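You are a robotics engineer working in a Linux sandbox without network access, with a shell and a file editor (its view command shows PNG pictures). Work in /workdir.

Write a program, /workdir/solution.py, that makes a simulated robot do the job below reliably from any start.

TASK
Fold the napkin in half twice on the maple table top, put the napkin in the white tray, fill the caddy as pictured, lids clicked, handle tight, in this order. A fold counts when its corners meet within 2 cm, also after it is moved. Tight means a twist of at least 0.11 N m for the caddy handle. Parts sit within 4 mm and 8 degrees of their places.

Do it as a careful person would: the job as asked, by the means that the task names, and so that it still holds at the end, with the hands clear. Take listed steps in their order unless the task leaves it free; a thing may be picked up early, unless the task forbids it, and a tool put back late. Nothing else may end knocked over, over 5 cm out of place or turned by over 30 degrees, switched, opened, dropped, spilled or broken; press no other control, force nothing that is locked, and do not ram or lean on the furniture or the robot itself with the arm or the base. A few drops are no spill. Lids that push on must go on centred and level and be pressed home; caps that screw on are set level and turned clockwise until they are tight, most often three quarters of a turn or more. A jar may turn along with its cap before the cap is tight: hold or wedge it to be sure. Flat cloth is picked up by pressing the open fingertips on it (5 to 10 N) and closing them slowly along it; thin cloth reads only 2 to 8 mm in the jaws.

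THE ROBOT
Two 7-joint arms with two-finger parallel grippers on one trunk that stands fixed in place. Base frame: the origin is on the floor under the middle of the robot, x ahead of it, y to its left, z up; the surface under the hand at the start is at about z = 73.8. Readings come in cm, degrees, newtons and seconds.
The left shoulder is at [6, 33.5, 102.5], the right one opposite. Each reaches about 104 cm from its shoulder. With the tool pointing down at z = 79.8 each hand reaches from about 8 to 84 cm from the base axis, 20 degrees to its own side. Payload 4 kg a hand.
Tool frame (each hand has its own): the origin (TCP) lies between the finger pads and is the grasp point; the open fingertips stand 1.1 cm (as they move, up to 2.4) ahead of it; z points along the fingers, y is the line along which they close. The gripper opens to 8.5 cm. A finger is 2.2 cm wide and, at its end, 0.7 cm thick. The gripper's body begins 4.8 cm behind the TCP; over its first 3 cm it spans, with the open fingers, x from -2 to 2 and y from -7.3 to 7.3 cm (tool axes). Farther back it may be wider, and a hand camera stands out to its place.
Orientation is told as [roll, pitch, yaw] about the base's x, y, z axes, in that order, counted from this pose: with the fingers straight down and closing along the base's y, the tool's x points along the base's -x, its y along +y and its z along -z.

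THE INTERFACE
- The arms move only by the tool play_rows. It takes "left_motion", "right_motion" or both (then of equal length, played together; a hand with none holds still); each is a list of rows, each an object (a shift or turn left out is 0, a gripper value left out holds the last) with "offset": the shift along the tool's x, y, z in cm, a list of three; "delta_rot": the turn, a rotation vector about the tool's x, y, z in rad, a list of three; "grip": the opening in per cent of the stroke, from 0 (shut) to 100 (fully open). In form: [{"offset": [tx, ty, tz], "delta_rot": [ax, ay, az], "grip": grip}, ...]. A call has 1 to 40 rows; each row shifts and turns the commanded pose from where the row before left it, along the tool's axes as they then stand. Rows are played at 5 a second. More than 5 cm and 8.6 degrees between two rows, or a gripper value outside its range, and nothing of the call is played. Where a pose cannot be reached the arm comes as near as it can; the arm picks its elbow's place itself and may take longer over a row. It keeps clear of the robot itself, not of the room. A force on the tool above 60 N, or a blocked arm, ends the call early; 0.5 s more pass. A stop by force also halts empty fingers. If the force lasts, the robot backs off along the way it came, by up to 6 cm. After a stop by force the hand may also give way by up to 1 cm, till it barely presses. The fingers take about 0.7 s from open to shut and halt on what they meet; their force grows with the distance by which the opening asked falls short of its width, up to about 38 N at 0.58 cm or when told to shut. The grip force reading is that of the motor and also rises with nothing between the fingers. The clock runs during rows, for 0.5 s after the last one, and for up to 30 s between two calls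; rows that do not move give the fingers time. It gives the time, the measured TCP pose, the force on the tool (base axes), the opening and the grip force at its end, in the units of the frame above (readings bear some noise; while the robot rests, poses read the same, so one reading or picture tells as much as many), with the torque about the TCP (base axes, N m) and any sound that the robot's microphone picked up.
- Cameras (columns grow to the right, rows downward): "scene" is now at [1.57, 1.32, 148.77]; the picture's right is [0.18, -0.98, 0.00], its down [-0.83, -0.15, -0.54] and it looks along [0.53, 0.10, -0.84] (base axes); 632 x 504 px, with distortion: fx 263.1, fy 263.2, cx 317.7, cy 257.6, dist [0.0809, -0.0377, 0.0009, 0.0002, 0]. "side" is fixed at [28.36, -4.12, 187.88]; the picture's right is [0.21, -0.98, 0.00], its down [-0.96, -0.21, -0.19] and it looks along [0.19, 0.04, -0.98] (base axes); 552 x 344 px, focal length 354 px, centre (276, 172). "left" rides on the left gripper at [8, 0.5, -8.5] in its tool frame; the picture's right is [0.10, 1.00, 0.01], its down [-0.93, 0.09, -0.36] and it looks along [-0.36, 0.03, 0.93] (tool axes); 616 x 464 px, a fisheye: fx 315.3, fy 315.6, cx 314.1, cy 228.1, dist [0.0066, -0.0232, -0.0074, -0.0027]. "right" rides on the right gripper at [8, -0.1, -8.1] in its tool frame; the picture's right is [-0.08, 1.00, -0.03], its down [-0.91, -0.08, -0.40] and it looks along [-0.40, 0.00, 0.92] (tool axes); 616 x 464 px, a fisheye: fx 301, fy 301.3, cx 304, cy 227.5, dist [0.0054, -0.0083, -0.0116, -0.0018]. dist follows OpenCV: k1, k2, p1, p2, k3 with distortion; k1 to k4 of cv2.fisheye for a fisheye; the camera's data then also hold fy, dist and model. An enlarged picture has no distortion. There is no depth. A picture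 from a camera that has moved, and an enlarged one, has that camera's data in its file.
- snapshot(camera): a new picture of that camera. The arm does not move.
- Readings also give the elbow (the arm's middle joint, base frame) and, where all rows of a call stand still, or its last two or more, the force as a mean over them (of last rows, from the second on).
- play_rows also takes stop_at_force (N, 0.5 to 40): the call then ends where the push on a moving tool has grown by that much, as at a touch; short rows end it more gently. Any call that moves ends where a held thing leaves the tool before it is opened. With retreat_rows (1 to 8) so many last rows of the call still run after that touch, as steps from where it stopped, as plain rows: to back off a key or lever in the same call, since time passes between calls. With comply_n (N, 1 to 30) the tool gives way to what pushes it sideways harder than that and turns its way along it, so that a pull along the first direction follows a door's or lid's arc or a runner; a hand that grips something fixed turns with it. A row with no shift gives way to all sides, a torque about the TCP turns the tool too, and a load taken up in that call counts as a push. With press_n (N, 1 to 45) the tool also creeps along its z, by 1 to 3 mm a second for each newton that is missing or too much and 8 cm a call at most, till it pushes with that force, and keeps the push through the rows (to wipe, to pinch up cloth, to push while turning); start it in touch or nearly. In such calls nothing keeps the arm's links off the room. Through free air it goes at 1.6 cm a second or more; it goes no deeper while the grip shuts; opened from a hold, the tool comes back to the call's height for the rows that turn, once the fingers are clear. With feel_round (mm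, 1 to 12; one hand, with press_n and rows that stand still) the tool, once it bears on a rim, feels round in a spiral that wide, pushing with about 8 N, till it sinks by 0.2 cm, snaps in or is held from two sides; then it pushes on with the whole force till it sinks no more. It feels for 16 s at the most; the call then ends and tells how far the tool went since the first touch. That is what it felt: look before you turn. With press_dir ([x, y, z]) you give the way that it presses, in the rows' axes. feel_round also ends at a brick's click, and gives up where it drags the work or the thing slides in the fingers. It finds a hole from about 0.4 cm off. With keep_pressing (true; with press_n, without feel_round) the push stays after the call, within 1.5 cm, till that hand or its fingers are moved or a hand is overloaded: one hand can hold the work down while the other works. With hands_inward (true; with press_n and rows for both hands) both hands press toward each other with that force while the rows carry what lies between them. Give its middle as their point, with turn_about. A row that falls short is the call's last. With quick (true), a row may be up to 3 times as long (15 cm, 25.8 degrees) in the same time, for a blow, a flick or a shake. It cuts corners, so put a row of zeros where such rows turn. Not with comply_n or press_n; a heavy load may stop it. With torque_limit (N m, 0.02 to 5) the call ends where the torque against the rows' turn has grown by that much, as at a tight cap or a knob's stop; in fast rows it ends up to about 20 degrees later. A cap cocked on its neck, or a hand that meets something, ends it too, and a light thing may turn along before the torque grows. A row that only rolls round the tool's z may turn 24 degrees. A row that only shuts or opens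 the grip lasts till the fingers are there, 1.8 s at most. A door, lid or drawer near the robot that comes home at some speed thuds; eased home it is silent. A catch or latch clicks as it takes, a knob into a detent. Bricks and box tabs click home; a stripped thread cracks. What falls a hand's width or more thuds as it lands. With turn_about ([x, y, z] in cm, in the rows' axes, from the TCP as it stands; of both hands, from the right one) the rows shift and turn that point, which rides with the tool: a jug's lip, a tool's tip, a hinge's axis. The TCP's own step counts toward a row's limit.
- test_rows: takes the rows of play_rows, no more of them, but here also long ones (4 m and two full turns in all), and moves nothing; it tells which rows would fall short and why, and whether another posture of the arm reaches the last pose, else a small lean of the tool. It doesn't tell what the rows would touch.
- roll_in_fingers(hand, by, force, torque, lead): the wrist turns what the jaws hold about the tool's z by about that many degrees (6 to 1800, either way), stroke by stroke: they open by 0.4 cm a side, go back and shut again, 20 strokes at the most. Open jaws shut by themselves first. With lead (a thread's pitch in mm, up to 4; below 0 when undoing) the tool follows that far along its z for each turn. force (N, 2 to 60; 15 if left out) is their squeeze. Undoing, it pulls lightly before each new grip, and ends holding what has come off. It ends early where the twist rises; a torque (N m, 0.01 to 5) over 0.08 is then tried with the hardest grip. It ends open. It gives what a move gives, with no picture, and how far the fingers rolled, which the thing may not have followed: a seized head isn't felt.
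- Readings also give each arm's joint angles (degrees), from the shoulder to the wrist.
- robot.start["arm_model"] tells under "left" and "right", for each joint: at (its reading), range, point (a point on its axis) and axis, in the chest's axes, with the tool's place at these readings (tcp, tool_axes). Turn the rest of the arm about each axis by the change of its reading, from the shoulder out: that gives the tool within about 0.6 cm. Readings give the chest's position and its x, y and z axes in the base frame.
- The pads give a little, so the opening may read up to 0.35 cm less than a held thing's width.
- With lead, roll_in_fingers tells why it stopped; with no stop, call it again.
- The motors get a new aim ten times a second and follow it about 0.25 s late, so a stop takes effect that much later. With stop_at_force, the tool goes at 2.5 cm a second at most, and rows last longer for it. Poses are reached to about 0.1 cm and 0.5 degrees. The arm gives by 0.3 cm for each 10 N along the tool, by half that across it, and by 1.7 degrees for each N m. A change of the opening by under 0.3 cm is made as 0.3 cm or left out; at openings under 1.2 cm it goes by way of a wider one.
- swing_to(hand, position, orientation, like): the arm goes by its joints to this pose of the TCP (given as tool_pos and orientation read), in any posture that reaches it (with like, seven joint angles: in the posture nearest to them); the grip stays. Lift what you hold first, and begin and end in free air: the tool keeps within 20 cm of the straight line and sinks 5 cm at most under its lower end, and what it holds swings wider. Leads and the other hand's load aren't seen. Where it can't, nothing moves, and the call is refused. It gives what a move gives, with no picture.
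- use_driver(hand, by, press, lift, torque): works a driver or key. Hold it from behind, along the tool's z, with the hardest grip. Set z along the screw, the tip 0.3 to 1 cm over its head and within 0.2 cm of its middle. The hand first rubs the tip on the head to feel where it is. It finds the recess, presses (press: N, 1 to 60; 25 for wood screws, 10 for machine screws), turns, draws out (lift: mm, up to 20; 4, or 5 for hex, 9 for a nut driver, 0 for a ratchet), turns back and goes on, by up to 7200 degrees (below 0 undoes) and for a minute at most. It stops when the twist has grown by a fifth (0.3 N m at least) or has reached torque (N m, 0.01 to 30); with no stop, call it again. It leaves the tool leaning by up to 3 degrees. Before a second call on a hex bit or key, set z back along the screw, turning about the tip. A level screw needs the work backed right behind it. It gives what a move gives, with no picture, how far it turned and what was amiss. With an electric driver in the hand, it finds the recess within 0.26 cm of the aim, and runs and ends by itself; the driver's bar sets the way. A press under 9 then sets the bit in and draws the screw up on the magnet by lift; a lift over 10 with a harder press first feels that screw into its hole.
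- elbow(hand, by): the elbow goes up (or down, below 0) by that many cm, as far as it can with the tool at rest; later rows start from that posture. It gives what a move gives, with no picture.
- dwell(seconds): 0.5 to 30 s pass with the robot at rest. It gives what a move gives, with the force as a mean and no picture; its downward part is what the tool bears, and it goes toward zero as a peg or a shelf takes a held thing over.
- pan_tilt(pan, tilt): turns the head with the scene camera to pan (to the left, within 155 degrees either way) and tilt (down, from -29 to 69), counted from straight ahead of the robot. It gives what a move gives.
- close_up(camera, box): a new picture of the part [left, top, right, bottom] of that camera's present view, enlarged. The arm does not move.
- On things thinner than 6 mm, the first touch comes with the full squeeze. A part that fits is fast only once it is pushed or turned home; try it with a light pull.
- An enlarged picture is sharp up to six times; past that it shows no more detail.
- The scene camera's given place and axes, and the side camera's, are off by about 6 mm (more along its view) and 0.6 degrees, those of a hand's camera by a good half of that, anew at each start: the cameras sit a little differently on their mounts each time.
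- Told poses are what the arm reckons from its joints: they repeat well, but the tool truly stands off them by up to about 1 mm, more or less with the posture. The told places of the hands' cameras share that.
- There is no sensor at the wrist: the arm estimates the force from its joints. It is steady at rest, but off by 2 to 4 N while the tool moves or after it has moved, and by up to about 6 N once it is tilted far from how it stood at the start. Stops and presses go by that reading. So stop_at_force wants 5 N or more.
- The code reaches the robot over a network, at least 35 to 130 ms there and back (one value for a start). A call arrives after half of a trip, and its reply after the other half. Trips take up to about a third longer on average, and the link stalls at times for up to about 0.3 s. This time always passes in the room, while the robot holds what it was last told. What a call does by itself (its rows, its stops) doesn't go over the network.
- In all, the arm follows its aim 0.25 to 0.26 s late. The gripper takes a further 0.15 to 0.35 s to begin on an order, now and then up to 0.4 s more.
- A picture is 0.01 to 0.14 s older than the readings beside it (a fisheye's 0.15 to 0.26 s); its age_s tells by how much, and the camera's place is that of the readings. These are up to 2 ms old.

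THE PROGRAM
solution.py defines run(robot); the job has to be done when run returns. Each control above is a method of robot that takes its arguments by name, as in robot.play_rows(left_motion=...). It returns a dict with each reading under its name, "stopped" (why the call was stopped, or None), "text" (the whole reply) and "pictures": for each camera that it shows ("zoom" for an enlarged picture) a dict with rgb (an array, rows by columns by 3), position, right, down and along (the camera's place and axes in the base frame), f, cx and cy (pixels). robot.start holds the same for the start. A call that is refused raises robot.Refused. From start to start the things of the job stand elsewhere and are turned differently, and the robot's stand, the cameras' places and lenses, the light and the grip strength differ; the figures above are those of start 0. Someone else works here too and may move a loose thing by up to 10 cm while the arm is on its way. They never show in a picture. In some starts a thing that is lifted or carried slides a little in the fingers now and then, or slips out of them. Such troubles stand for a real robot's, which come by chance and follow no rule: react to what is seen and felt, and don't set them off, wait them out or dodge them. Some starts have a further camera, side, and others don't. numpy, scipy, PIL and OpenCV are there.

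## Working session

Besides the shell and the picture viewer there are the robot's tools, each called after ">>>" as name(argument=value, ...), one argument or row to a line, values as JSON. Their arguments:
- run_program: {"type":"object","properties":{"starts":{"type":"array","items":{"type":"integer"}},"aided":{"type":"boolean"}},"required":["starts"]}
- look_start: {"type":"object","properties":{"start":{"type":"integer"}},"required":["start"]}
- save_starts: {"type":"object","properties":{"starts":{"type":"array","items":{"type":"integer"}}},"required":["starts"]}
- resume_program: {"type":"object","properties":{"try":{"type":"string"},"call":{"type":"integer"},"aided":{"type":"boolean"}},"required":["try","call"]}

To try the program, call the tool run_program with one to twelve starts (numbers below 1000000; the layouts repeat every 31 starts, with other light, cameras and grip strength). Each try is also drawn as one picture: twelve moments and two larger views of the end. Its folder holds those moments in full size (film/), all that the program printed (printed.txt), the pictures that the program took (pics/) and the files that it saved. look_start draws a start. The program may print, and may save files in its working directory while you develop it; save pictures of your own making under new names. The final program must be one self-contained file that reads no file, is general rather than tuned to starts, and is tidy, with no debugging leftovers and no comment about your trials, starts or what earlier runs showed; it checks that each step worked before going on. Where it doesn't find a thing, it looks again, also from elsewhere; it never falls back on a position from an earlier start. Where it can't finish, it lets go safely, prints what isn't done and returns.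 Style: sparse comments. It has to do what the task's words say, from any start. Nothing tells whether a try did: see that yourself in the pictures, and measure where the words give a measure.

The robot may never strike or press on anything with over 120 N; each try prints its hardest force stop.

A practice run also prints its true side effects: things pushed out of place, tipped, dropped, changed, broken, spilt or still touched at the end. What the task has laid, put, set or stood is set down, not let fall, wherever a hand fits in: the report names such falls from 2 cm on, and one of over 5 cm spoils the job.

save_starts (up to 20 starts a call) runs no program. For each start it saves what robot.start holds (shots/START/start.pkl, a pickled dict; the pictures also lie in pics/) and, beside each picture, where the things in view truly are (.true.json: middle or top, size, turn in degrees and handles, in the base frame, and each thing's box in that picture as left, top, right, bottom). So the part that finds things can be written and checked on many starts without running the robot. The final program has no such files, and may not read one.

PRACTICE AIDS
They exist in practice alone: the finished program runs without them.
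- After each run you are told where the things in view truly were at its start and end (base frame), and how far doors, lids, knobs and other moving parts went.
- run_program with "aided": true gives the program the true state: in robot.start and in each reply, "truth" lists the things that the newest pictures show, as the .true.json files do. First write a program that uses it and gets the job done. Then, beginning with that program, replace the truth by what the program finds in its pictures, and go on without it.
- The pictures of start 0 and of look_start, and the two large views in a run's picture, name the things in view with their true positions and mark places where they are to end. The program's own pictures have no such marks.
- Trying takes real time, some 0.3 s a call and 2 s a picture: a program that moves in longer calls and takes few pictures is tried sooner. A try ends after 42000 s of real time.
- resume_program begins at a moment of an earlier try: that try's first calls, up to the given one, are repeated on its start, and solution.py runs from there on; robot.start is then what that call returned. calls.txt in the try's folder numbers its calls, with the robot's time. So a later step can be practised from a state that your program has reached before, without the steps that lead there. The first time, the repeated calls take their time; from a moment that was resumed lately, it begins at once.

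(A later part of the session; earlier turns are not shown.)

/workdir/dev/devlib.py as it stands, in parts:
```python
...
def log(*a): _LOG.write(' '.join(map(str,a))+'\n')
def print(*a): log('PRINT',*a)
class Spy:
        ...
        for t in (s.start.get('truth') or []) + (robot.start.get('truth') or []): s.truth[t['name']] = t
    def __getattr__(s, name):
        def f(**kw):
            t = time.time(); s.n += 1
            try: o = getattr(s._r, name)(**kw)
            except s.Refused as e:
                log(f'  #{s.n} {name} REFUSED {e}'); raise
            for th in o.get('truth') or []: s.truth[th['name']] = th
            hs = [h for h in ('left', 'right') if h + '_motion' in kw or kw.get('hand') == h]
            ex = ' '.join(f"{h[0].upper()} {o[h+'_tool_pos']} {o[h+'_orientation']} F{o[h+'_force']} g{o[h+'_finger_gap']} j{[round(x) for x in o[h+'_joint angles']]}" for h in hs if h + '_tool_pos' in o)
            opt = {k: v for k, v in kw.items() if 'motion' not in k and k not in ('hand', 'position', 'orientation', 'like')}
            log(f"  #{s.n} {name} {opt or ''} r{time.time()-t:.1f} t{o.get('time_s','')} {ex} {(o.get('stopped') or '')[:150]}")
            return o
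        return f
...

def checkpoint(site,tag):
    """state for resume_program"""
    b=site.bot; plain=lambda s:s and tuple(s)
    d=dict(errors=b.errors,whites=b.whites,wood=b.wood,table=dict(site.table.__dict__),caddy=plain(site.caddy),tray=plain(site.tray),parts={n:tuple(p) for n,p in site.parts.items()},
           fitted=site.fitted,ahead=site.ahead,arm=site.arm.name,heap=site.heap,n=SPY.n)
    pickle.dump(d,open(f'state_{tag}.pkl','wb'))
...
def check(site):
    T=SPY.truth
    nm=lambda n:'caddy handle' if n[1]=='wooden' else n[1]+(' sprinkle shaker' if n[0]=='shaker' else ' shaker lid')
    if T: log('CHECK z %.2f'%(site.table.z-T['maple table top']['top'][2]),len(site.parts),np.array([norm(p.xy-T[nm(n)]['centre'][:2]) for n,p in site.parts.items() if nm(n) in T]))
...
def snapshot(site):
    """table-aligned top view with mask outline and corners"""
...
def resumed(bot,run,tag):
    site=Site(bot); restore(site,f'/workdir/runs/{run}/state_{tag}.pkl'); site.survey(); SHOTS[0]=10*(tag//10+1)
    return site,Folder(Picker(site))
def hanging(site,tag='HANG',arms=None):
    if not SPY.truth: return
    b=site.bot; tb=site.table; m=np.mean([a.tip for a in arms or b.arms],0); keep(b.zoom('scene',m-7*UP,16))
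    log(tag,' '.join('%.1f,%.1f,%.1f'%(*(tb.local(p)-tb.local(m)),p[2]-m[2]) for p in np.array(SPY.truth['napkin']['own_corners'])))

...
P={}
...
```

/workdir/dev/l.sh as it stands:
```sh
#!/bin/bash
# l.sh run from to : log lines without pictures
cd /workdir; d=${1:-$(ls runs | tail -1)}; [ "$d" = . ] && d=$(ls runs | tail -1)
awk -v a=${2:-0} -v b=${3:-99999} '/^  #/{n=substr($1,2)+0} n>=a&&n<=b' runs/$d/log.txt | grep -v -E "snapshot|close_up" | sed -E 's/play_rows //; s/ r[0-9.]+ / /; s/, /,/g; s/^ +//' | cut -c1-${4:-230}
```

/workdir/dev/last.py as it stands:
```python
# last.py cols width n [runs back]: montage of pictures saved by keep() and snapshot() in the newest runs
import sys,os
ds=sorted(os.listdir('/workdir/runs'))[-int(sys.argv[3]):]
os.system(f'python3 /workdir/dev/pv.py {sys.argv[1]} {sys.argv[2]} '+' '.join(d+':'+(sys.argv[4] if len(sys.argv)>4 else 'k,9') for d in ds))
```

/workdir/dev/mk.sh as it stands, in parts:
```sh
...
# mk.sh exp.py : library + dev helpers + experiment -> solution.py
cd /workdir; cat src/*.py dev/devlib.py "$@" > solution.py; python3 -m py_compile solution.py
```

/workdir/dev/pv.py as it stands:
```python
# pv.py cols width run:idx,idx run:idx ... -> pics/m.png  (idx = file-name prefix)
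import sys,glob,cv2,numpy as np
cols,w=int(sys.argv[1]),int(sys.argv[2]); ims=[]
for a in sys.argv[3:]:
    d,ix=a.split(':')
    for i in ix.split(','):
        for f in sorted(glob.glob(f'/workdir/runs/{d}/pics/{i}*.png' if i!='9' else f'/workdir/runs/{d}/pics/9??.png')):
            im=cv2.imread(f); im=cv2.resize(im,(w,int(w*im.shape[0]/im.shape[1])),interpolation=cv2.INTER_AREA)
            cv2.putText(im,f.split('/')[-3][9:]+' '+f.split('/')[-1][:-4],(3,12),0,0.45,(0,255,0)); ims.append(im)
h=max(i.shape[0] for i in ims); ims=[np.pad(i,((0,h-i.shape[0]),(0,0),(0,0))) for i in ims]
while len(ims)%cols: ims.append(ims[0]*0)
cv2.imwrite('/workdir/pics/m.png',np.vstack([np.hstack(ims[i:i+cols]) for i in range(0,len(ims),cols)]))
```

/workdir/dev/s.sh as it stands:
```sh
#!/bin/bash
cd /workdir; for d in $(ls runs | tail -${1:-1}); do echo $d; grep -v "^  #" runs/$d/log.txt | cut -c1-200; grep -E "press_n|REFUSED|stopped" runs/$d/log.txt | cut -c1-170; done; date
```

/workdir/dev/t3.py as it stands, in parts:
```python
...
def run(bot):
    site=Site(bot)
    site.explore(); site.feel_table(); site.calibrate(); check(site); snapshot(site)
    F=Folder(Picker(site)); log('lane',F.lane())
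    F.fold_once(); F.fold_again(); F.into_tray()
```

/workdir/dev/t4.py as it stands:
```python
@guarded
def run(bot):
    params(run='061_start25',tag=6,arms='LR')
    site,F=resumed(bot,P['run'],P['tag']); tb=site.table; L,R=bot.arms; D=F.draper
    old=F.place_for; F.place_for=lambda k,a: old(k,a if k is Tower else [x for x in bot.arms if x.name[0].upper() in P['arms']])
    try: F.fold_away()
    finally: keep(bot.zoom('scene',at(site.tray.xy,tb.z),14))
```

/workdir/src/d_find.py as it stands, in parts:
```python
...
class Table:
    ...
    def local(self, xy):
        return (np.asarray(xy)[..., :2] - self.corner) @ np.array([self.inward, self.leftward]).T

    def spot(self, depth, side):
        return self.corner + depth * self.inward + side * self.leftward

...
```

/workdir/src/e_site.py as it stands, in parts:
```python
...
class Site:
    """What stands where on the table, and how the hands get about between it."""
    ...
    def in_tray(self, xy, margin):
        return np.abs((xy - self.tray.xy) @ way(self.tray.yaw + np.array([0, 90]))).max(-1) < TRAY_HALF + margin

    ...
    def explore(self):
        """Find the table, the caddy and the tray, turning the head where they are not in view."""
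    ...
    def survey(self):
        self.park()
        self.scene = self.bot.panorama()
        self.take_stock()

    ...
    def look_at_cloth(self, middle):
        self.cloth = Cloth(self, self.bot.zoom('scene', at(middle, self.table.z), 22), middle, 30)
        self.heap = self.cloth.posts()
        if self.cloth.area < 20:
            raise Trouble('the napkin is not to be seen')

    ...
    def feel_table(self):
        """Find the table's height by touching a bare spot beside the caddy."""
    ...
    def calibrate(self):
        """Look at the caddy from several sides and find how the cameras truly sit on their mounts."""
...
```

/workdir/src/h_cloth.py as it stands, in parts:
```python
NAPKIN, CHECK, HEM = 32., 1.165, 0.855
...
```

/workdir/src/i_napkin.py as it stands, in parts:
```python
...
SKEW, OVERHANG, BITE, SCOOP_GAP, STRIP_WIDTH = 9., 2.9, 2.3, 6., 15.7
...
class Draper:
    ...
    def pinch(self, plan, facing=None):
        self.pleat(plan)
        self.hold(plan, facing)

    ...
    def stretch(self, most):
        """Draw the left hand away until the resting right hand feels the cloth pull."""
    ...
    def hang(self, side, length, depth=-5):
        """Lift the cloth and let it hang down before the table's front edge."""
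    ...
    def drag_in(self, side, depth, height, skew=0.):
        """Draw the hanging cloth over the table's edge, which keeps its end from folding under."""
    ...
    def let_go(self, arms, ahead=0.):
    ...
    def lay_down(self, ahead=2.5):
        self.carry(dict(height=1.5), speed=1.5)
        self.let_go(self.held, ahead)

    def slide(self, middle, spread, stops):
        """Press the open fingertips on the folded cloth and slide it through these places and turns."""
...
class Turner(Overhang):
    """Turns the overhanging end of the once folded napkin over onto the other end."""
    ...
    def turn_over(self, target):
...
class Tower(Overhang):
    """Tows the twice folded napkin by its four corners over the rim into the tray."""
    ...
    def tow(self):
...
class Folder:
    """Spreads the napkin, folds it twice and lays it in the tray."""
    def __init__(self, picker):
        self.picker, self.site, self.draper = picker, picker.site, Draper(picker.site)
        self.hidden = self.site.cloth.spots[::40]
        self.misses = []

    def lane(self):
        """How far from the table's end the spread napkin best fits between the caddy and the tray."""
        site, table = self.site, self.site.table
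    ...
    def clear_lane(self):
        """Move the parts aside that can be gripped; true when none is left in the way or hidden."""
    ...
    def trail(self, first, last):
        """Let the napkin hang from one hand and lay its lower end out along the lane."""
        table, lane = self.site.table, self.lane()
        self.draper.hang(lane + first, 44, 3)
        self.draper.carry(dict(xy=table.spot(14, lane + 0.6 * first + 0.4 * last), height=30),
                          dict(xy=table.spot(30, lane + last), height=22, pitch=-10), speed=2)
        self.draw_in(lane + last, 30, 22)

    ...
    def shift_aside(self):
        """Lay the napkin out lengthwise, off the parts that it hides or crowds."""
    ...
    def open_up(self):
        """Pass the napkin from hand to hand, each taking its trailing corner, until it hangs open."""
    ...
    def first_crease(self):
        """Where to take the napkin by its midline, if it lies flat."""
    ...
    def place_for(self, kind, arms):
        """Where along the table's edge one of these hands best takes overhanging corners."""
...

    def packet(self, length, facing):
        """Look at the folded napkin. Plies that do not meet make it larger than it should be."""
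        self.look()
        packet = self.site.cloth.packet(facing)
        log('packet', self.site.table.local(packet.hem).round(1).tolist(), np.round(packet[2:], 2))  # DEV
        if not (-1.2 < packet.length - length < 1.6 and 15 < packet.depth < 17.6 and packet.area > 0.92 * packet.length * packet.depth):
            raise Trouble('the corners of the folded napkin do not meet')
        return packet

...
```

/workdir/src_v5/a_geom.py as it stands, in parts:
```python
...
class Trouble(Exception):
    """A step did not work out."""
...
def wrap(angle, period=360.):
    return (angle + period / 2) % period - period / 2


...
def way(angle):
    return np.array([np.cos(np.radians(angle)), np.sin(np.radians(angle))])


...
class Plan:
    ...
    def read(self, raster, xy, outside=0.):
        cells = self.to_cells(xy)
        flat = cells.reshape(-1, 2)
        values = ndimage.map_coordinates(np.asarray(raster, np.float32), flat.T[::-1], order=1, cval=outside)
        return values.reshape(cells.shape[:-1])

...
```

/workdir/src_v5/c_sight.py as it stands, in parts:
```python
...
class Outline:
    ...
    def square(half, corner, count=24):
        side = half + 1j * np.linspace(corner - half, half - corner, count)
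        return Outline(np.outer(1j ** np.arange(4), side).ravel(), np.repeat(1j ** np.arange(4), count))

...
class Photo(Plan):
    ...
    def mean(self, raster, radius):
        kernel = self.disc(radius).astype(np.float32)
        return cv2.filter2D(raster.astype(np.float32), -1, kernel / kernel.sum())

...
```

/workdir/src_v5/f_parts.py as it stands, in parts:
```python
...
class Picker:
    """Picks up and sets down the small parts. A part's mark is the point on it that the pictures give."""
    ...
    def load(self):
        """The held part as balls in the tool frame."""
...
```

```bash
cd /workdir && dev/l.sh 076_start25 0 9999 330 | head -24; cat runs/076_start25/printed.txt | tail; ls runs/076_start25; cat runs/076_start25/calls.txt | tail -8 | cut -c1-400
```

```text
PARAMS {'arms': 'R'}
creases [[np.float64(0.99),np.float64(0.99),np.float64(0.99)],[np.float64(1.01),np.float64(1.01),np.float64(1.02)]] [-75,-71]
places 46.168528109204416 [121. 121. 121. 121. 108.  60.  48.  52. 104. 264. 284. 222. 339.]
#119  t212.1 L [62.25,14.86,85.46] [-0.2,-0.2,92.7] F[0.4,2.3,0.1] g4.6 j[3,52,-32,69,27,66,52] 
#120  t215.7 R [63.96,-15.05,85.48] [0.0,0.1,92.7] F[-1.5,-0.7,1.9] g4.6 j[26,50,19,66,-15,66,-95] 
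#121  t217.0 L [62.47,12.01,82.43] [0.1,0.3,92.8] F[-0.2,1.7,-1.9] g4.6 j[6,55,-31,67,28,64,50] R [63.75,-11.98,82.52] [0.0,-0.2,93.1] F[-1.6,0.1,0.1] g4.6 j[28,53,18,65,-16,64,-97] 
#122  t218.4 L [62.49,11.99,76.93] [0.2,-0.2,93.3] F[-2.6,2.9,0.9] g4.6 j[6,60,-30,69,30,59,47] R [63.65,-12.01,76.88] [0.0,-0.2,93.0] F[-0.3,0.8,-0.7] g4.6 j[28,58,17,68,-17,57,-96] 
#123 {'press_n': 14} t227.9 L [62.61,11.83,76.85] [-0.2,-0.1,92.8] F[-3.0,1.2,14.7] g0.55 j[7,60,-30,69,31,59,48] R [63.82,-11.9,76.82] [-0.2,-0.2,92.9] F[-4.4,-0.5,14.8] g0.53 j[28,58,17,67,-18,57,-96] 
pinched 5 [('left',[21.2,58.1],0.55),('right',[21.5,34.0],0.53)]
#124  t229.2 L [62.49,11.87,79.55] [-0.1,-0.2,93.3] F[-1.2,0.9,-1.4] g0.0 j[6,58,-30,68,29,62,48] R [63.64,-11.9,79.53] [-0.1,-0.2,92.9] F[-0.8,-0.2,0.0] g0.2 j[28,55,18,67,-17,60,-96] stopped in row 4 (left hand): the held thing left the tool; the commanded pose is now the measured one
slipped ['left']
#125  t230.6 L [62.52,11.88,79.55] [-0.1,-0.2,93.3] F[-1.5,0.8,-1.9] g2.99 j[6,58,-30,68,29,62,48] 
#126  t231.5 L [62.5,11.87,81.61] [-0.1,-0.1,93.3] F[-0.6,1.6,-2.6] g2.99 j[6,56,-31,67,29,64,48] 
#127  t232.9 L [62.46,11.83,89.59] [-0.1,-0.1,93.3] F[0.2,1.7,-2.5] g2.99 j[6,51,-32,62,26,74,51] 
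#128  t237.4 L [33.53,54.65,107.04] [-0.1,-0.3,-141.4] F[-0.7,0.6,-1.6] g2.99 j[-38,6,0,96,0,79,0] 
Traceback (most recent call last):
File "solution.py",line 2423,in run
try: f(dev_bot(robot))
~^^^^^^^^^^^^^^^^
File "solution.py",line 2477,in run
try: F.fold_away()
~~~~~~~~~~~^^
File "solution.py",line 2323,in fold_away
square = self.fold_again(self.fold_once(hold,place),place)
calls.txt
film
film.png
log.txt
pics
printed.txt
solution.py
122 218.4 s play_rows
123 227.9 s play_rows
124 229.2 s play_rows
125 230.6 s play_rows
126 231.5 s play_rows
127 232.9 s play_rows
128 237.4 s play_rows
129 237.5 s close_up
```

```bash
cd /workdir && grep -h -B0 -A1 "pinched" runs/06*/log.txt runs/07*/log.txt | grep -A1 "left.*right" | cut -c1-260 | sed -E 's/j\[[^]]*\]//g' | head -40; cat src/f_parts.py
```

```text
pinched 10 [('left', array([23.4, 52.6]), 0.15), ('right', array([21.7, 28.7]), 0.41)]
  #215 play_rows  r6.9 t436.6 L [61.37, 5.19, 79.6] [0.1, 0.3, 89.8] F[1.1, 0.2, -1.4] g0.15  R [61.27, -18.45, 79.64] [-0.1, -0.3, 89.9] F[0.0, 0.2, 1.2] g0.15  
--
pinched 55 [('left', array([16.3, 39.5]), 0.27), ('right', array([ 6.8, 39.7]), 0.44)]
  #251 play_rows  r12.5 t511.8 L [55.3, -7.91, 80.15] [2.0, -15.0, -178.7] F[0.1, -1.4, -0.4] g0.24  R [44.13, -8.54, 80.01] [1.6, 34.3, -176.9] F[1.6, 0.1, -1.5] g0.44  
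--
pinched 6 [('left', array([ 5.7, 46. ]), 0.28), ('right', array([21.3, 32.6]), 0.4)]
  #150 play_rows  r6.0 t352.1 L [45.56, -0.43, 80.41] [0.1, -0.1, 140.2] F[-0.8, -1.6, -0.8] g0.19  R [62.33, -11.88, 80.42] [0.3, 0.1, 142.5] F[-0.1, -0.4, -2.2] g0.03  stopped in row 4 (right hand):
--
pinched 4 [('left', array([ 9.5, 58.6]), 0.24), ('right', array([13.5, 29. ]), 0.2)]
  #142 play_rows  r6.3 t280.2 L [52.63, 12.13, 80.11] [0.0, 0.0, 96.2] F[-2.1, 2.9, -0.8] g0.2  R [57.76, -16.64, 80.08] [0.4, 0.2, -73.2] F[-0.7, 0.5, 1.0] g0.2  
--
pinched 5 [('left', array([19.4, 57. ]), 0.44), ('right', array([21.8, 33.1]), 0.53)]
  #174 play_rows  r10.7 t339.7 L [60.69, 10.73, 79.95] [0.2, 0.1, 98.2] F[0.9, 1.2, 0.1] g0.2  R [64.04, -12.7, 79.82] [0.3, -0.4, 98.2] F[-1.6, 1.1, 1.1] g0.15  
--
pinched 33 [('left', array([16.7, 46.5]), 0.48), ('right', array([ 7. , 46.6]), 1.03)]
  #210 play_rows  r7.5 t406.8 L [58.7, 0.2, 80.55] [-0.2, -15.1, -178.3] F[0.4, 1.0, -0.9] g0.48  R [47.55, -0.15, 80.24] [-0.1, 34.6, -178.3] F[-0.3, -0.1, 1.5] g1.03  
--
pinched 7 [('left', array([20.4, 55.4]), 0.51), ('right', array([20.4, 31.8]), 0.16)]
  #335 play_rows  r8.5 t739.2 L [49.19, 9.92, 79.17] [-0.1, 5.0, 86.5] F[0.6, 0.6, -1.3] g0.16  R [47.81, -13.53, 79.23] [0.1, -0.4, -93.2] F[-0.6, 0.5, 2.1] g0.16  
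--
pinched 27 [('left', array([17.2, 44.4]), 0.23), ('right', array([ 6.7, 44.6]), 0.23)]
  #371 play_rows  r10.0 t813.9 L [46.39, -0.93, 79.28] [-0.1, -34.8, 175.6] F[0.0, 1.1, -0.2] g0.23  R [34.9, -0.15, 79.72] [0.0, 4.9, 175.4] F[-1.3, -1.5, 1.1] g0.23  
--
pinched 43 [('left', [17.7, 63.5], 0.2), ('right', [7.4, 38.2], 0.59)]
  #193 play_rows  r8.7 t440.3 L [65.8, 5.85, 78.57] [0.3, -10.0, 60.0] F[0.3, -0.1, -1.0] g0.2  R [53.31, -17.27, 78.8] [-0.2, 0.3, -105.9] F[-1.1, -1.3, 1.2] g0.29  
--
pinched 19 [('left', [9.7, 61.3], 0.49), ('right', [7.8, 36.1], 0.2)]
  #303 play_rows  r9.9 t704.0 L [58.04, 5.39, 78.71] [-0.3, 0.2, 79.6] F[1.7, 1.0, -1.2] g0.2  R [53.45, -18.79, 78.82] [0.0, -0.2, -89.5] F[-1.7, -0.7, 1.3] g0.16  
--
pinched 5 [('left', [21.5, 57.0], 0.19), ('right', [21.3, 33.0], 0.53)]
  #89 play_rows  r8.3 t201.8 L [58.99, 10.77, 80.26] [-0.2, 0.3, 96.5] F[0.7, -0.3, -1.0] g0.19  R [61.29, -12.8, 80.09] [0.0, -0.1, 96.0] F[-1.9, 0.5, -1.8] g0.15  
--
pinched 27 [('left', [18.1, 45.2], 0.28), ('right', [6.6, 45.3], 0.31)]
  #126 play_rows  r8.1 t258.7 L [57.36, -1.01, 81.07] [0.0, -20.1, -173.5] F[0.0, -0.7, 0.4] g0.28  R [44.61, -2.68, 81.83] [-0.1, 19.6, -173.6] F[-0.8, -0.8, 0.2] g0.31  
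--
pinched 5 [('left', [21.2, 58.0], 0.2), ('right', [21.5, 34.0], 0.4)]
  #114 play_rows  r9.6 t228.5 L [62.57, 11.86, 79.52] [0.0, 0.1, 92.9] F[-0.6, 0.5, -2.3] g0.2  R [63.71, -11.9, 79.71] [-0.3, -0.1, 92.7] F[-0.5, -0.8, -0.1] g0.2  
--
pinched 30 [('left', [17.9, 46.5], 0.35), ('right', [6.6, 46.3], 0.29)]


ALL_ROUND = range(0, 360, 10)
TILTS = range(-40, 41, 5)

Grasp = collections.namedtuple('Grasp', 'width gap tips back mark')
GRASPS = {'shaker': Grasp(3.6, 5.2, 3., 1.3, SHAKER_HEIGHT), 'lid': Grasp(3.9, 5.2, 0.2, 0.6, LID_HEIGHT),
          'handle': Grasp(1.4, 3.2, 0.3, 1.05, HANDLE_RADIUS), 'knob': Grasp(2.75, 4.6, 6.3, 1.6, HANDLE_LENGTH)}


def title(name):
    return f'{name[1]} {name[0]}'


class Picker:
    """Picks up and sets down the small parts. A part's mark is the point on it that the pictures give."""

    def __init__(self, site):
        self.site, self.bot, self.arm = site, site.bot, site.arm
        self.name = self.offset = self.grip_axes = self.grip_yaw = None

    def grips(self, name, part, foot=0., tilts=TILTS, skip=()):
        """For each tilt, the best way to hold a part from above."""
        grasp = GRASPS[name[0]]
        if name == HANDLE:
            yaws, leans = tilted(part.yaw + np.repeat([0, -20, 20, 180, 160, 200], 3), tilts)
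            leans += (way(yaws + 90) * np.resize([0, -14, 14], len(yaws))).T
        else:
            yaws, leans = tilted(ALL_ROUND, tilts)
        rise = np.abs(tool(yaws, leans)[:, 2]) @ [1.1, grasp.gap / 2, grasp.back]
        points = at(part.xy, self.site.level(foot + grasp.tips)) + np.outer(rise, UP)
        stances = self.site.stances(self.arm, points, tip_reach(grasp.width) - grasp.back, yaws, leans, grasp.gap,
                                    (name, *skip))
        askew = np.abs(wrap(yaws - part.yaw, 180)) * (name == HANDLE)
        stances = [stance._replace(cost=stance.cost + more) for stance, more in zip(stances, askew)]
        each = len(stances) // len(tilts)
        return [min(stances[i:i + each], key=lambda stance: stance.cost) for i in range(0, len(stances), each)]

    def sight(self, view, name, xy, radius, top=None):
        top = self.site.level(GRASPS[name[0]].mark) if top is None else top
        if name == UPRIGHT:
            return find_upright_handle(view, xy, radius, top)
        if name == HANDLE:
            return find_handle(view, xy, radius, top, within(xy, radius))
        seen = FINDERS[name[0]](view, xy, radius + 4, top, within(xy, radius))
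        return next((part for part in seen if hue_gap(part.shade, name[1]) < 40), None)

    def hover(self, stance, gap=None, height=7.):
        """Go above a pose, higher where something is in the way, and take a picture."""
        site, arm, R = self.site, self.arm, stance.axes
        carried = ([self.name], self.load()) if self.name else ()
        for more in np.arange(0, 8, 1.5):
            pos = arm.within_reach(stance.pos + (height + more) * UP, R)
            if site.clearance(pos[None], R[None], gap or arm.gap, *carried) > 0.8:
                break
        site.travel(arm, pos, R, gap, *carried)
        return self.bot.look(arm.name)

    def take(self, name, choose):
        """Look at a part from close by and grip it in the way that choose gives for it."""
        site, arm, grasp = self.site, self.arm, GRASPS[name[0]]
        for _ in range(4):
            if name not in site.parts:
                self.search(name)
            view = self.hover(choose(site.parts[name]), grasp.gap)
            known = site.parts.pop(name)
            seen = self.sight(view, name, known.xy, 2.5)
            if seen:
                break
        else:
            raise Trouble(f'the {title(name)} is not where it was seen')
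        if name == HANDLE and abs(wrap(seen.yaw - known.yaw)) > 90:
            seen = seen._replace(yaw=seen.yaw + 180)
        site.parts[name] = seen
        _, pos, R = choose(seen)
        if angle_between(R, arm.axes) > 12:
            self.hover(Stance(0, pos, R))
        arm.move(pos + 4.5 * UP, R)
        if arm.move(pos, R, speed=0.5, settle=1, stop_at_force=8) and arm.pos[2] > pos[2] + 0.3:
            arm.shift(6 * UP)
            raise Trouble(f'the fingers met something on their way to the {title(name)}')
        arm.grip(0)
        if abs(arm.gap - grasp.width + 0.1) > 0.4:
            self.let_go(grasp.gap)
            raise Trouble(f'the fingers missed the {title(name)}')
        if name[0] in FINDERS:
            seen = self.sight(self.bot.look(arm.name), name, seen.xy, 1.) or seen
        self.offset = arm.axes.T @ (at(seen.xy, site.level(grasp.mark)) - arm.pos) * [1, 0, 1]
        self.name, self.grip_axes = name, arm.axes
        self.grip_yaw = seen.yaw + wrap(heading(arm.axes[:, 1]) + 90 - seen.yaw, 180)
        del site.parts[name]

    def load(self):
        """The held part as balls in the tool frame."""
        kind = self.name[0]
        if kind == 'handle':
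            spots = [at(s * way(self.grip_yaw), 0) for s in (-3.4, 3.4)]
        else:
            spots = [-UP * (HEIGHTS[kind] - 1.2), -UP * 0.2]
        return [(*(self.offset + self.grip_axes.T @ spot), RADII[kind] + 0.2) for spot in spots]

    def placings(self, mark, spins=ALL_ROUND, skip=(), tip=np.eye(3)):
        """Ways to bring the held part's mark to a point, turned about the upright by each spin."""
        poses = [yaw_and_lean(turn(UP, spin) @ tip @ self.grip_axes) for spin in spins]
        yaws, leans = map(np.array, zip(*poses))
        return self.site.stances(self.arm, mark - tool(yaws, leans) @ self.offset, 0, yaws, leans,
                                 GRASPS[self.name[0]].width + 1, (self.name, *skip))

    def check_hold(self):
        if abs(self.arm.gap - GRASPS[self.name[0]].width + 0.1) > 0.6:
            raise Trouble(f'the {title(self.name)} slipped out of the fingers')

    def has_slid(self, view):
        self.check_hold()
        mark = self.arm.pos + self.arm.axes @ self.offset
        seen = self.sight(view, self.name, mark[:2], 1.5, mark[2])
        log('slid', self.name, seen and (seen.xy - mark[:2], round(seen.score, 2)))  # DEV
        return not seen or norm(seen.xy - mark[:2]) > 0.12

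    def lower(self, stance, above=1.5, force=6):
        """Come down on a pose until the part bears; gives how high above the pose that was."""
        self.arm.move(stance.pos + above * UP, stance.axes, speed=2.5, settle=1)
        self.check_hold()
        self.arm.move(stance.pos - 0.5 * UP, stance.axes, speed=0.3, stop_at_force=force)
        return self.arm.pos[2] - stance.pos[2]

    def let_go(self, gap=None, rise=6.):
        arm = self.arm
        arm.grip(gap or GRASPS[self.name[0]].width + 1.1)
        arm.move(arm.within_reach(arm.pos + rise * UP, arm.axes), speed=2.5)
        self.name = None

    def set_down(self, xy, spins=ALL_ROUND):
        name, site = self.name, self.site
        stances = self.placings(at(xy, site.level(GRASPS[name[0]].mark)), spins)
        best = np.argmin([stance.cost + 0.02 * abs(wrap(spin)) for stance, spin in zip(stances, spins)])
        site.travel(self.arm, stances[best].pos + 2 * UP, stances[best].axes, None, [name], self.load())
        self.lower(stances[best])
        site.parts[name] = Sighting(np.array(xy), self.grip_yaw + spins[best], 1., 0j)
        self.let_go()

    def chooser(self, name, xy, foot=0., skip=()):
        """Chooses the grip whose tilt suits both the part's place and its goal."""
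        def choose(part):
            pairs = zip(self.grips(name, part), self.grips(name, part._replace(xy=xy), foot, skip=skip))
            return min(pairs, key=lambda pair: pair[0].cost + (name != HANDLE) * pair[1].cost)[0]
        return choose

    def move(self, name, xy, yaws=None):
        self.take(name, self.chooser(name, xy))
        self.set_down(xy, ALL_ROUND if yaws is None else np.subtract(yaws, self.grip_yaw))

    def free_spot(self, name, wanted):
        """The place with the most room among those that wanted rates well."""
        site = self.site
        spots = np.array([site.table.spot(depth, side) for depth in range(4, 42) for side in range(4, 60)])
        best, bare = None, site.bareness(spots, 3.)
        for yaw in site.table.yaw + np.arange(0, 180 if name == HANDLE else 1, 30):
            room = np.min([np.minimum(site.room(np.c_[spots + (x, y), np.full(len(spots), site.table.z)], radius, [name]),
                                      site.table.local(spots + (x, y)).min(1) - 3.5)
                           for x, y, radius, _ in part_posts(name[0], np.zeros(2), yaw)], axis=0)
            far = np.linalg.norm(spots - self.arm.shoulder[:2], axis=1)
            liking = np.min([wanted(spots + (x, y)) for x, y, _, _ in part_posts(name[0], np.zeros(2), yaw)], axis=0)
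            worth = (np.minimum(room, 3.5) + 8 * np.minimum(room, 1) + liking + 3 * bare
                     - 0.1 * np.maximum(0, 33 - far) - 0.6 * np.maximum(0, far - 68))
            if best is None or worth.max() > best[0]:
                best = worth.max(), spots[worth.argmax()], yaw
        return best[1:]

    def search(self, name):
        """Look for a part with the head's camera, then with the hand's from several places."""
        site = self.site
        site.survey()
        for depth, side in ((26, 14), (10, 18), (30, 38), (12, 44)):
            if name in site.parts:
                return
            point = at(site.table.spot(depth, side), site.level(24))
            view = self.hover(site.stance(self.arm, point, 0, *tilted(ALL_ROUND, TILTS), STROKE), STROKE, 0)
            site.add_sightings(view, point[:2], 24)
        if name not in site.parts:
            raise Trouble(f'the {title(name)} is not to be found')

    def recover(self):
        """After a mishap: set down what is still held and take stock again."""
        if self.name and self.arm.gap > 0.8:
            here = self.arm.pos[:2]
            xy, yaw = self.free_spot(self.name, lambda spots: -0.1 * np.linalg.norm(spots - here, axis=1))
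            self.set_down(xy, [yaw - self.grip_yaw, yaw - self.grip_yaw + 180] if self.name == HANDLE else ALL_ROUND)
        else:
            self.name = None
            self.site.survey()

    def persist(self, step, *arguments, tries=5):
        for attempt in range(tries):
            try:
                if attempt:
                    self.recover()
                return step(*arguments)
            except Trouble as trouble:
                print(f'{trouble}; {"giving up" if attempt == tries - 1 else "trying again"}')
                last = trouble
        raise last
```

```bash
cd /workdir && cat dev/ed.py && cat > /tmp/e.py <<'EOF'
exec(open('dev/ed.py').read())
s=open('src/i_napkin.py').read()
i=s.index('    def packet(self, length, facing):')
s=s[:i]+'''    def packet(self):
        """The folded napkin, if its corners meet. Plies that do not meet make it larger than it should be."""
        packet = self.site.cloth.packet(self.site.table.yaw)
        log('packet', self.site.table.local(packet.hem).round(1).tolist(), np.round(packet[2:], 2)) if self.folds else 0  # DEV
        excess = packet.length - NAPKIN / max(1, self.folds)
        if self.folds and -1.2 < excess < 1.6 and 15 < packet.depth < 17.6 and packet.area > 0.92 * packet.length * packet.depth:
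            return packet
        return None

    def fold_once(self, hold):
        """Lift the cloth by its midline, so that the halves fall together, and draw it back onto the table."""
        draper, table = self.draper, self.site.table
        self.place = place = self.place_for(Turner, self.site.bot.arms)
        depth, side = table.local(place.corner + (NAPKIN / 2, 14.1) @ place.frame)
        skew = place.arm.side * SKEW
        draper.pinch(hold)
        draper.hang(side - 0.14 * skew, 16.5)
        draper.stretch(draper.station.span + 2.5)
        hanging(self.site)  # DEV
        draper.drag_in(side - 0.14 * skew, depth, 1.5, skew)
        draper.lay_down()
        self.folds = 1

    def fold_again(self, strip):
        arm, inward = self.place.arm, self.place.frame[1]
        corner, target = strip.hem[::arm.side]
        amiss = (self.place.corner - corner) @ inward
        if -0.4 < amiss < 0.8:
            Turner(self.draper, arm, corner, strip.yaw).turn_over(target)
            self.folds, self.corners_toward = 2, strip.yaw - 135 * arm.side
        else:
            middle = strip.hem.mean(0) + 7.5 * way(strip.yaw)
            self.draper.slide(middle, strip.yaw + 90, [(middle + (amiss + 0.3 * np.sign(amiss)) * inward, 0)])

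    def into_tray(self, square):
        """Slide the napkin's corners over the table's edge, turned so that they lie on the left, and tow it from there."""
        site, table, arm = self.site, self.site.table, self.site.bot.left
        middle = square.hem.mean(0) + 8 * way(square.yaw)
        toward = self.corners_toward + wrap(square.yaw + 45 - self.corners_toward, 90)
        spin = wrap(table.yaw + SKEW + 135 - toward)
        if site.in_tray(middle, -4.):
            self.draper.slide(middle, square.yaw, [(site.tray.xy, wrap(site.tray.yaw - square.yaw, 90))])
        elif site.in_tray(middle, 4.):
            self.folds = 0
        elif abs(spin) > 12 or abs(table.local(square.hem[0])[0] + OVERHANG + 0.2) > 0.7:
            place = self.place_for(Tower, [arm])
            halfway = [(table.spot(10, self.lane()), spin / 2)] * int(abs(spin) > 45)
            self.draper.slide(middle, square.yaw, [*halfway, (place.corner + (8, 7.8) @ place.frame, spin)])
            self.corners_toward = toward + spin
        else:
            Tower(self.draper, arm, square.hem[0], square.yaw).tow()

    def look(self):
        self.site.survey()
        self.hidden = self.hidden[self.site.cloth.read(self.site.cloth.mask, self.hidden) > 0.5]
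        snapshot(self.site)  # DEV

    def glance(self):
        self.site.look_at_cloth(self.site.table.spot(17, self.lane()))
        snapshot(self.site)  # DEV

    def start_over(self):
        self.folds, is_clear = 0, self.clear_lane()
        hold = self.first_crease()
        if hold:
            self.fold_once(hold)
        elif is_clear:
            self.open_up()
        else:
            self.shift_aside()

    def put_back(self):
        """After a mishap: lay down what is still held."""
        draper = self.draper
        if len(draper.held) == 2:
            draper.let_go([min(draper.held, key=lambda arm: arm.tip[2])])
        with contextlib.suppress(Slipped):
            if draper.held and (draper.station.height > 8 or self.site.table.local(draper.station.xy)[0] < 12):
                self.trail(0, 0)
            if draper.held:
                draper.lay_down()

    def is_done(self):
        return bool(self.folds == 2 and self.packet()) and self.site.in_tray(self.site.cloth.spots, 0.).mean() > 0.97

    def fold_away(self):
        """Take the napkin on step by step, each time from how it is seen to lie."""
        for _ in range(30):
            packet = self.packet()
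            try:
                if packet:
                    (self.fold_again if self.folds == 1 else self.into_tray)(packet)
                else:
                    self.start_over()
            except Trouble as trouble:
                print(f'{trouble}; looking again')
                self.put_back()
            self.look()
            if self.is_done():
                return
            if SPY.over(): break  # DEV
        raise Trouble('the napkin does not lie folded in the tray')
'''
s=s.replace('''        self.misses = []

    def lane''','''        self.misses = []
        self.folds, self.place, self.corners_toward = 0, None, 0.

    def lane''')
open('src/i_napkin.py','w').write(s)
d=open('dev/devlib.py').read()
d=d.replace("    def __getattr__(s, name):\n","    def over(s): return s.now > s.begin + P.get('cap', 600)\n    def __getattr__(s, name):\n")
d=d.replace("        s.k = k\n","        s.k = k; s.begin = s.now = robot.start.get('time_s', 0)\n")
d=d.replace("            for th in o.get('truth')","            if s.resumed is not None and not s.begin: s.begin = o.get('time_s', 0)\n            s.now = o.get('time_s', s.now)\n            for th in o.get('truth')")
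d=d.replace("heap=site.heap,n=SPY.n)","heap=site.heap,n=SPY.n,F=[(f.folds,f.place and (f.place.arm.name,f.place.corner,f.place.yaw+90*f.place.arm.side),f.corners_toward) for f in FS])")
d=d.replace("def checkpoint(site,tag):","FS=[]\n_fi=Folder.__init__\ndef _finit(s,p): _fi(s,p); FS[:]=[s]\nFolder.__init__=_finit\ndef checkpoint(site,tag):")
d=d.replace("    return site,Folder(Picker(site))","""    F=Folder(Picker(site))
    for f in pickle.load(open(f'/workdir/runs/{run}/state_{tag}.pkl','rb')).get('F',[]):
        F.folds,F.corners_toward=f[0],f[2]; F.place=f[1] and Turner(F.draper,getattr(bot,f[1][0]),*f[1][1:])
    return site,F""")
open('dev/devlib.py','w').write(d)
open('dev/t3.py','w').write('''@guarded
def run(bot):
    P['cap']=650
    site=Site(bot)
    site.explore(); site.feel_table(); site.calibrate(); check(site); snapshot(site)
    F=Folder(Picker(site)); log('lane',F.lane())
    F.fold_away()
''')
t=open('dev/t4.py').read().replace("arms='LR')","arms='LR',cap=230)")
open('dev/t4.py','w').write(t)
EOF
python3 /tmp/e.py && dev/mk.sh dev/t4.py && echo '[{"arms":"R"}]' > dev/queue.json
```

```text
def sub(path,a,b,n=1):
    path='/workdir/src/'+[f for f in __import__('os').listdir('/workdir/src') if f.startswith(path)][0] if len(path)==1 else path
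    s=open(path).read(); assert s.count(a)>=1,(path,a); open(path,'w').write(s.replace(a,b) if n==0 else s.replace(a,b,n))
def swap(path,first,after,new):
    """replace from `first` up to (not including) `after`"""
    path='/workdir/src/'+[f for f in __import__('os').listdir('/workdir/src') if f.startswith(path)][0] if len(path)==1 else path
    s=open(path).read(); i=s.index(first); j=s.index(after,i) if after else len(s); open(path,'w').write(s[:i]+new+s[j:])
```

>>> resume_program(
  try="061_start25",
  call=108,
  aided=true,
)

```text
start 25: the program ran to its end; ended at 464 s after 160 calls; force stops 0; side effects: none; picture: runs/077_start25/film.png
truly, at the start (base frame, cm): napkin middle [69.4, 0.8, 76.4], its own corners [[61.2, 11.2, 76.5], [64.7, 2.5, 74.4], [81.5, -6.9, 74.4], [66.6, 1.4, 74.6]], 24% lying open; maple table top top [74.7, 38.1, 74.3], turned -88.0 degrees; tray top [57.7, 28.6, 74.7], turned -103.0 degrees; sprinkle caddy middle [69.8, -22.6, 76.1], turned -88.0 degrees; pink sprinkle shaker middle [58.1, -33.7, 77.3], turned 103.0 degrees; blue sprinkle shaker middle [74.8, -35.1, 77.3], turned -36.0 degrees; yellow sprinkle shaker middle [56.5, -19.1, 77.3], turned 103.0 degrees; purple sprinkle shaker middle [63.5, -42.0, 77.3], turned -84.0 degrees; pink shaker lid middle [54.5, -39.3, 75.0], turned 60.0 degrees; blue shaker lid middle [49.3, -6.8, 75.0], turned 97.0 degrees; yellow shaker lid middle [46.8, -27.5, 75.0], turned 123.0 degrees; purple shaker lid middle [46.4, -13.9, 75.0], turned 161.0 degrees; caddy handle middle [88.5, -41.1, 75.7], turned -16.0 degrees; white tray middle [57.7, 28.6, 75.3], turned -103.0 degrees; white pack middle [56.5, 47.1, 75.3], turned -110.0 degrees
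truly, at the end (base frame, cm): napkin middle [60.4, 27.3, 75.2], its own corners [[69.3, 33.4, 75.8], [67.7, 34.5, 74.8], [68.1, 34.4, 74.8], [68.5, 33.4, 76.2]], 25% lying open; maple table top top [74.7, 38.1, 74.3], turned -88.0 degrees; tray top [57.7, 28.6, 74.7], turned -103.0 degrees; sprinkle caddy middle [69.8, -22.6, 76.1], turned -88.0 degrees; pink sprinkle shaker middle [58.1, -33.7, 77.3], turned 103.0 degrees; blue sprinkle shaker middle [74.8, -35.1, 77.3], turned -36.0 degrees; yellow sprinkle shaker middle [50.1, -33.6, 77.3], turned 93.0 degrees; purple sprinkle shaker middle [63.5, -42.0, 77.3], turned -84.0 degrees; pink shaker lid middle [54.5, -39.3, 75.0], turned 60.0 degrees; blue shaker lid middle [54.8, -26.4, 75.0], turned 127.0 degrees; yellow shaker lid middle [46.8, -27.5, 75.0], turned 123.0 degrees; purple shaker lid middle [67.2, -35.0, 75.0], turned 171.0 degrees; caddy handle middle [88.5, -41.1, 75.7], turned -16.0 degrees; pink pack middle [52.1, 58.1, 75.3], turned -86.0 degrees; white pack middle [56.5, 47.1, 75.3], turned -110.0 degrees; pink pretzel box left front ear middle [49.0, 71.9, 74.4], turned to -0.0 degrees (shut 90.0, open 0.0)
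truly, parts that move: pink pretzel box left front ear turns from 90 (shut) to 0 (open) degrees: -0 at the start, -0 to -0 on the way, -0 at the end
```

```bash
cd /workdir && dev/s.sh 1 | sed -E 's/j\[[^]]*\]//g; s/np.float64//g' | cut -c1-190 && python3 dev/last.py 4 380 1
```

```text
077_start25
PARAMS {'arms': 'R'}
creases [[(0.99), (0.99), (0.99)], [(1.01), (1.01), (1.02)]] [-75, -71]
places 46.168528109204416 [121. 121. 121. 121. 108.  60.  48.  52. 104. 264. 284. 222. 339.]
pinched 5 [('left', [21.2, 58.1], 0.59), ('right', [21.5, 34.0], 0.48)]
slipped ['left']
PRINT the napkin slipped out of the fingers; looking again
NAP 10 call 142 0.78
creases [[(0.17), (0.16), (0.2)], [(0.88), (0.84), (0.72)]] []
pinched 4 [('left', [10.9, 61.2], 0.2), ('right', [11.1, 31.0], 0.53)]
stretched 29.3 -> 30.9 pull 0.9 5
NAP 11 call 157 0.82
NAP 12 call 159 0.82
NAP 13 call 173 0.85
creases [[(0.86), (1.0), (1.0)], [(1.03), (1.02), (1.02)]] [-73, -70]
places 46.16874820933799 [121. 121. 121. 121. 108.  60.  48.  52. 104. 264. 284. 221. 339.]
pinched 7 [('left', [21.5, 58.9], 0.48), ('right', [20.5, 34.8], 0.44)]
stretched 23.5 -> 25.1 pull 1.1 5
HANG 0.2,-16.3,-14.5 -0.3,15.9,-14.6 0.6,16.1,-14.3 0.9,-16.0,-14.5
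NAP 14 call 202 0.51 -2.6,30.1,-1.3 2.1,61.8,0.1 2.3,62.1,0.1 -2.1,30.4,-2.2 near [1.1 0.4 0.4 1.1] spread 32.4
packet [[2.1, 62.4], [-3.5, 29.8]] [ 33.05  16.33 535.39]
  held -0.9,29.5,2.5 2.4,60.5,0.1 2.6,60.9,0.1 -1.7,30.0,2.3 g 0.29 0.24 call 213
arc 13 [[-25.0, -1.0], [-22.0, 30.0]]
  over 2.9,60.0,3.8 2.2,60.7,0.1 2.4,61.1,0.1 3.0,59.8,3.5 g 0.33 0.2 call 215
NAP 15 call 230 0.26 3.4,62.1,0.1 2.2,60.7,0.1 2.4,61.1,0.1 3.6,61.8,1.1 near [1.1 0.4 0.4 1.1] spread 2.0
packet [[2.4, 62.7], [0.4, 46.1]] [ 16.72  16.92 277.78]
packet [[2.4, 62.7], [0.4, 46.1]] [ 16.72  16.92 277.78]
places 46.15857838203317 [ 43.  47.  49.  49.  51.  67. 109. 122. 123. 124. 125. 124. 120.]
slide left 3
NAP 16 call 244 0.26 -1.9,50.4,-0.3 -2.6,48.8,-0.5 -2.5,49.2,-0.5 -1.6,50.1,1.0 near [1.3 0.4 0.4 1.4] spread 2.2
packet [[-3.2, 50.6], [-0.3, 33.9]] [ 17.03  16.77 277.83]
packet [[-3.2, 50.6], [-0.3, 33.9]] [ 17.03  16.77 277.83]
  taken -1.5,50.8,1.8 -2.6,49.2,0.9 -2.4,49.5,1.0 -1.4,50.6,1.8 g 0.29 4.49 call 251
track 94 [[-1.0, 51.0], [9.0, 76.0], [25.0, 79.0]] [-45. -66.]
NAP 17 call 267 0.25 28.9,79.2,1.5 27.3,80.3,0.5 27.7,80.2,0.5 28.1,79.2,1.9 near [0.9 0.4 0.4 0.9] spread 2.2
packet [[14.4, 82.6], [11.4, 66.5]] [ 16.45  16.81 254.25]
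Traceback (most recent call last):
  File "solution.py", line 2448, in run
    try: f(dev_bot(robot))
         ~^^^^^^^^^^^^^^^^
  File "solution.py", line 2505, in run
    try: F.fold_away()
         ~~~~~~~~~~~^^
  File "solution.py", line 2376, in fold_away
    raise Trouble('the napkin does not lie folded in the tray')
<run_path>.Trouble: the napkin does not lie folded in the tray

  #123 play_rows {'press_n': 14} r26.2 t227.1 L [62.69, 11.76, 76.82] [-0.2, 0.1, 93.2] F[-1.4, 2.1, 14.6] g0.59  R [63.9, -11.85, 76.84] [-0
  #124 play_rows  r4.9 t228.4 L [62.43, 11.83, 79.51] [0.0, 0.0, 93.2] F[0.1, 1.6, -1.1] g0.0  R [63.78, -11.81, 79.66] [-0.2, 0.0, 92.9] F[-
  #147 play_rows {'press_n': 14} r12.6 t264.0 L [54.37, 14.49, 76.82] [-0.3, 0.1, 88.0] F[-4.8, 1.6, 14.2] g0.2  R [55.92, -15.11, 76.86] [0.
  #178 play_rows {'press_n': 14} r30.9 t321.0 L [62.87, 12.68, 76.84] [-0.5, 0.4, 90.5] F[-4.6, 3.1, 14.2] g0.48  R [62.8, -11.19, 76.84] [-0
  #212 play_rows {'press_n': 10} r21.2 t373.7 L [54.45, -15.5, 76.91] [0.5, -4.4, 172.8] F[-2.0, -2.8, 10.8] g0.29  
  #233 play_rows {'press_n': 5} r17.3 t413.7 L [48.07, -3.11, 76.41] [-0.1, 0.1, 101.3] F[-0.4, 2.4, 6.1] g6.12  
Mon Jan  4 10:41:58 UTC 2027
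```

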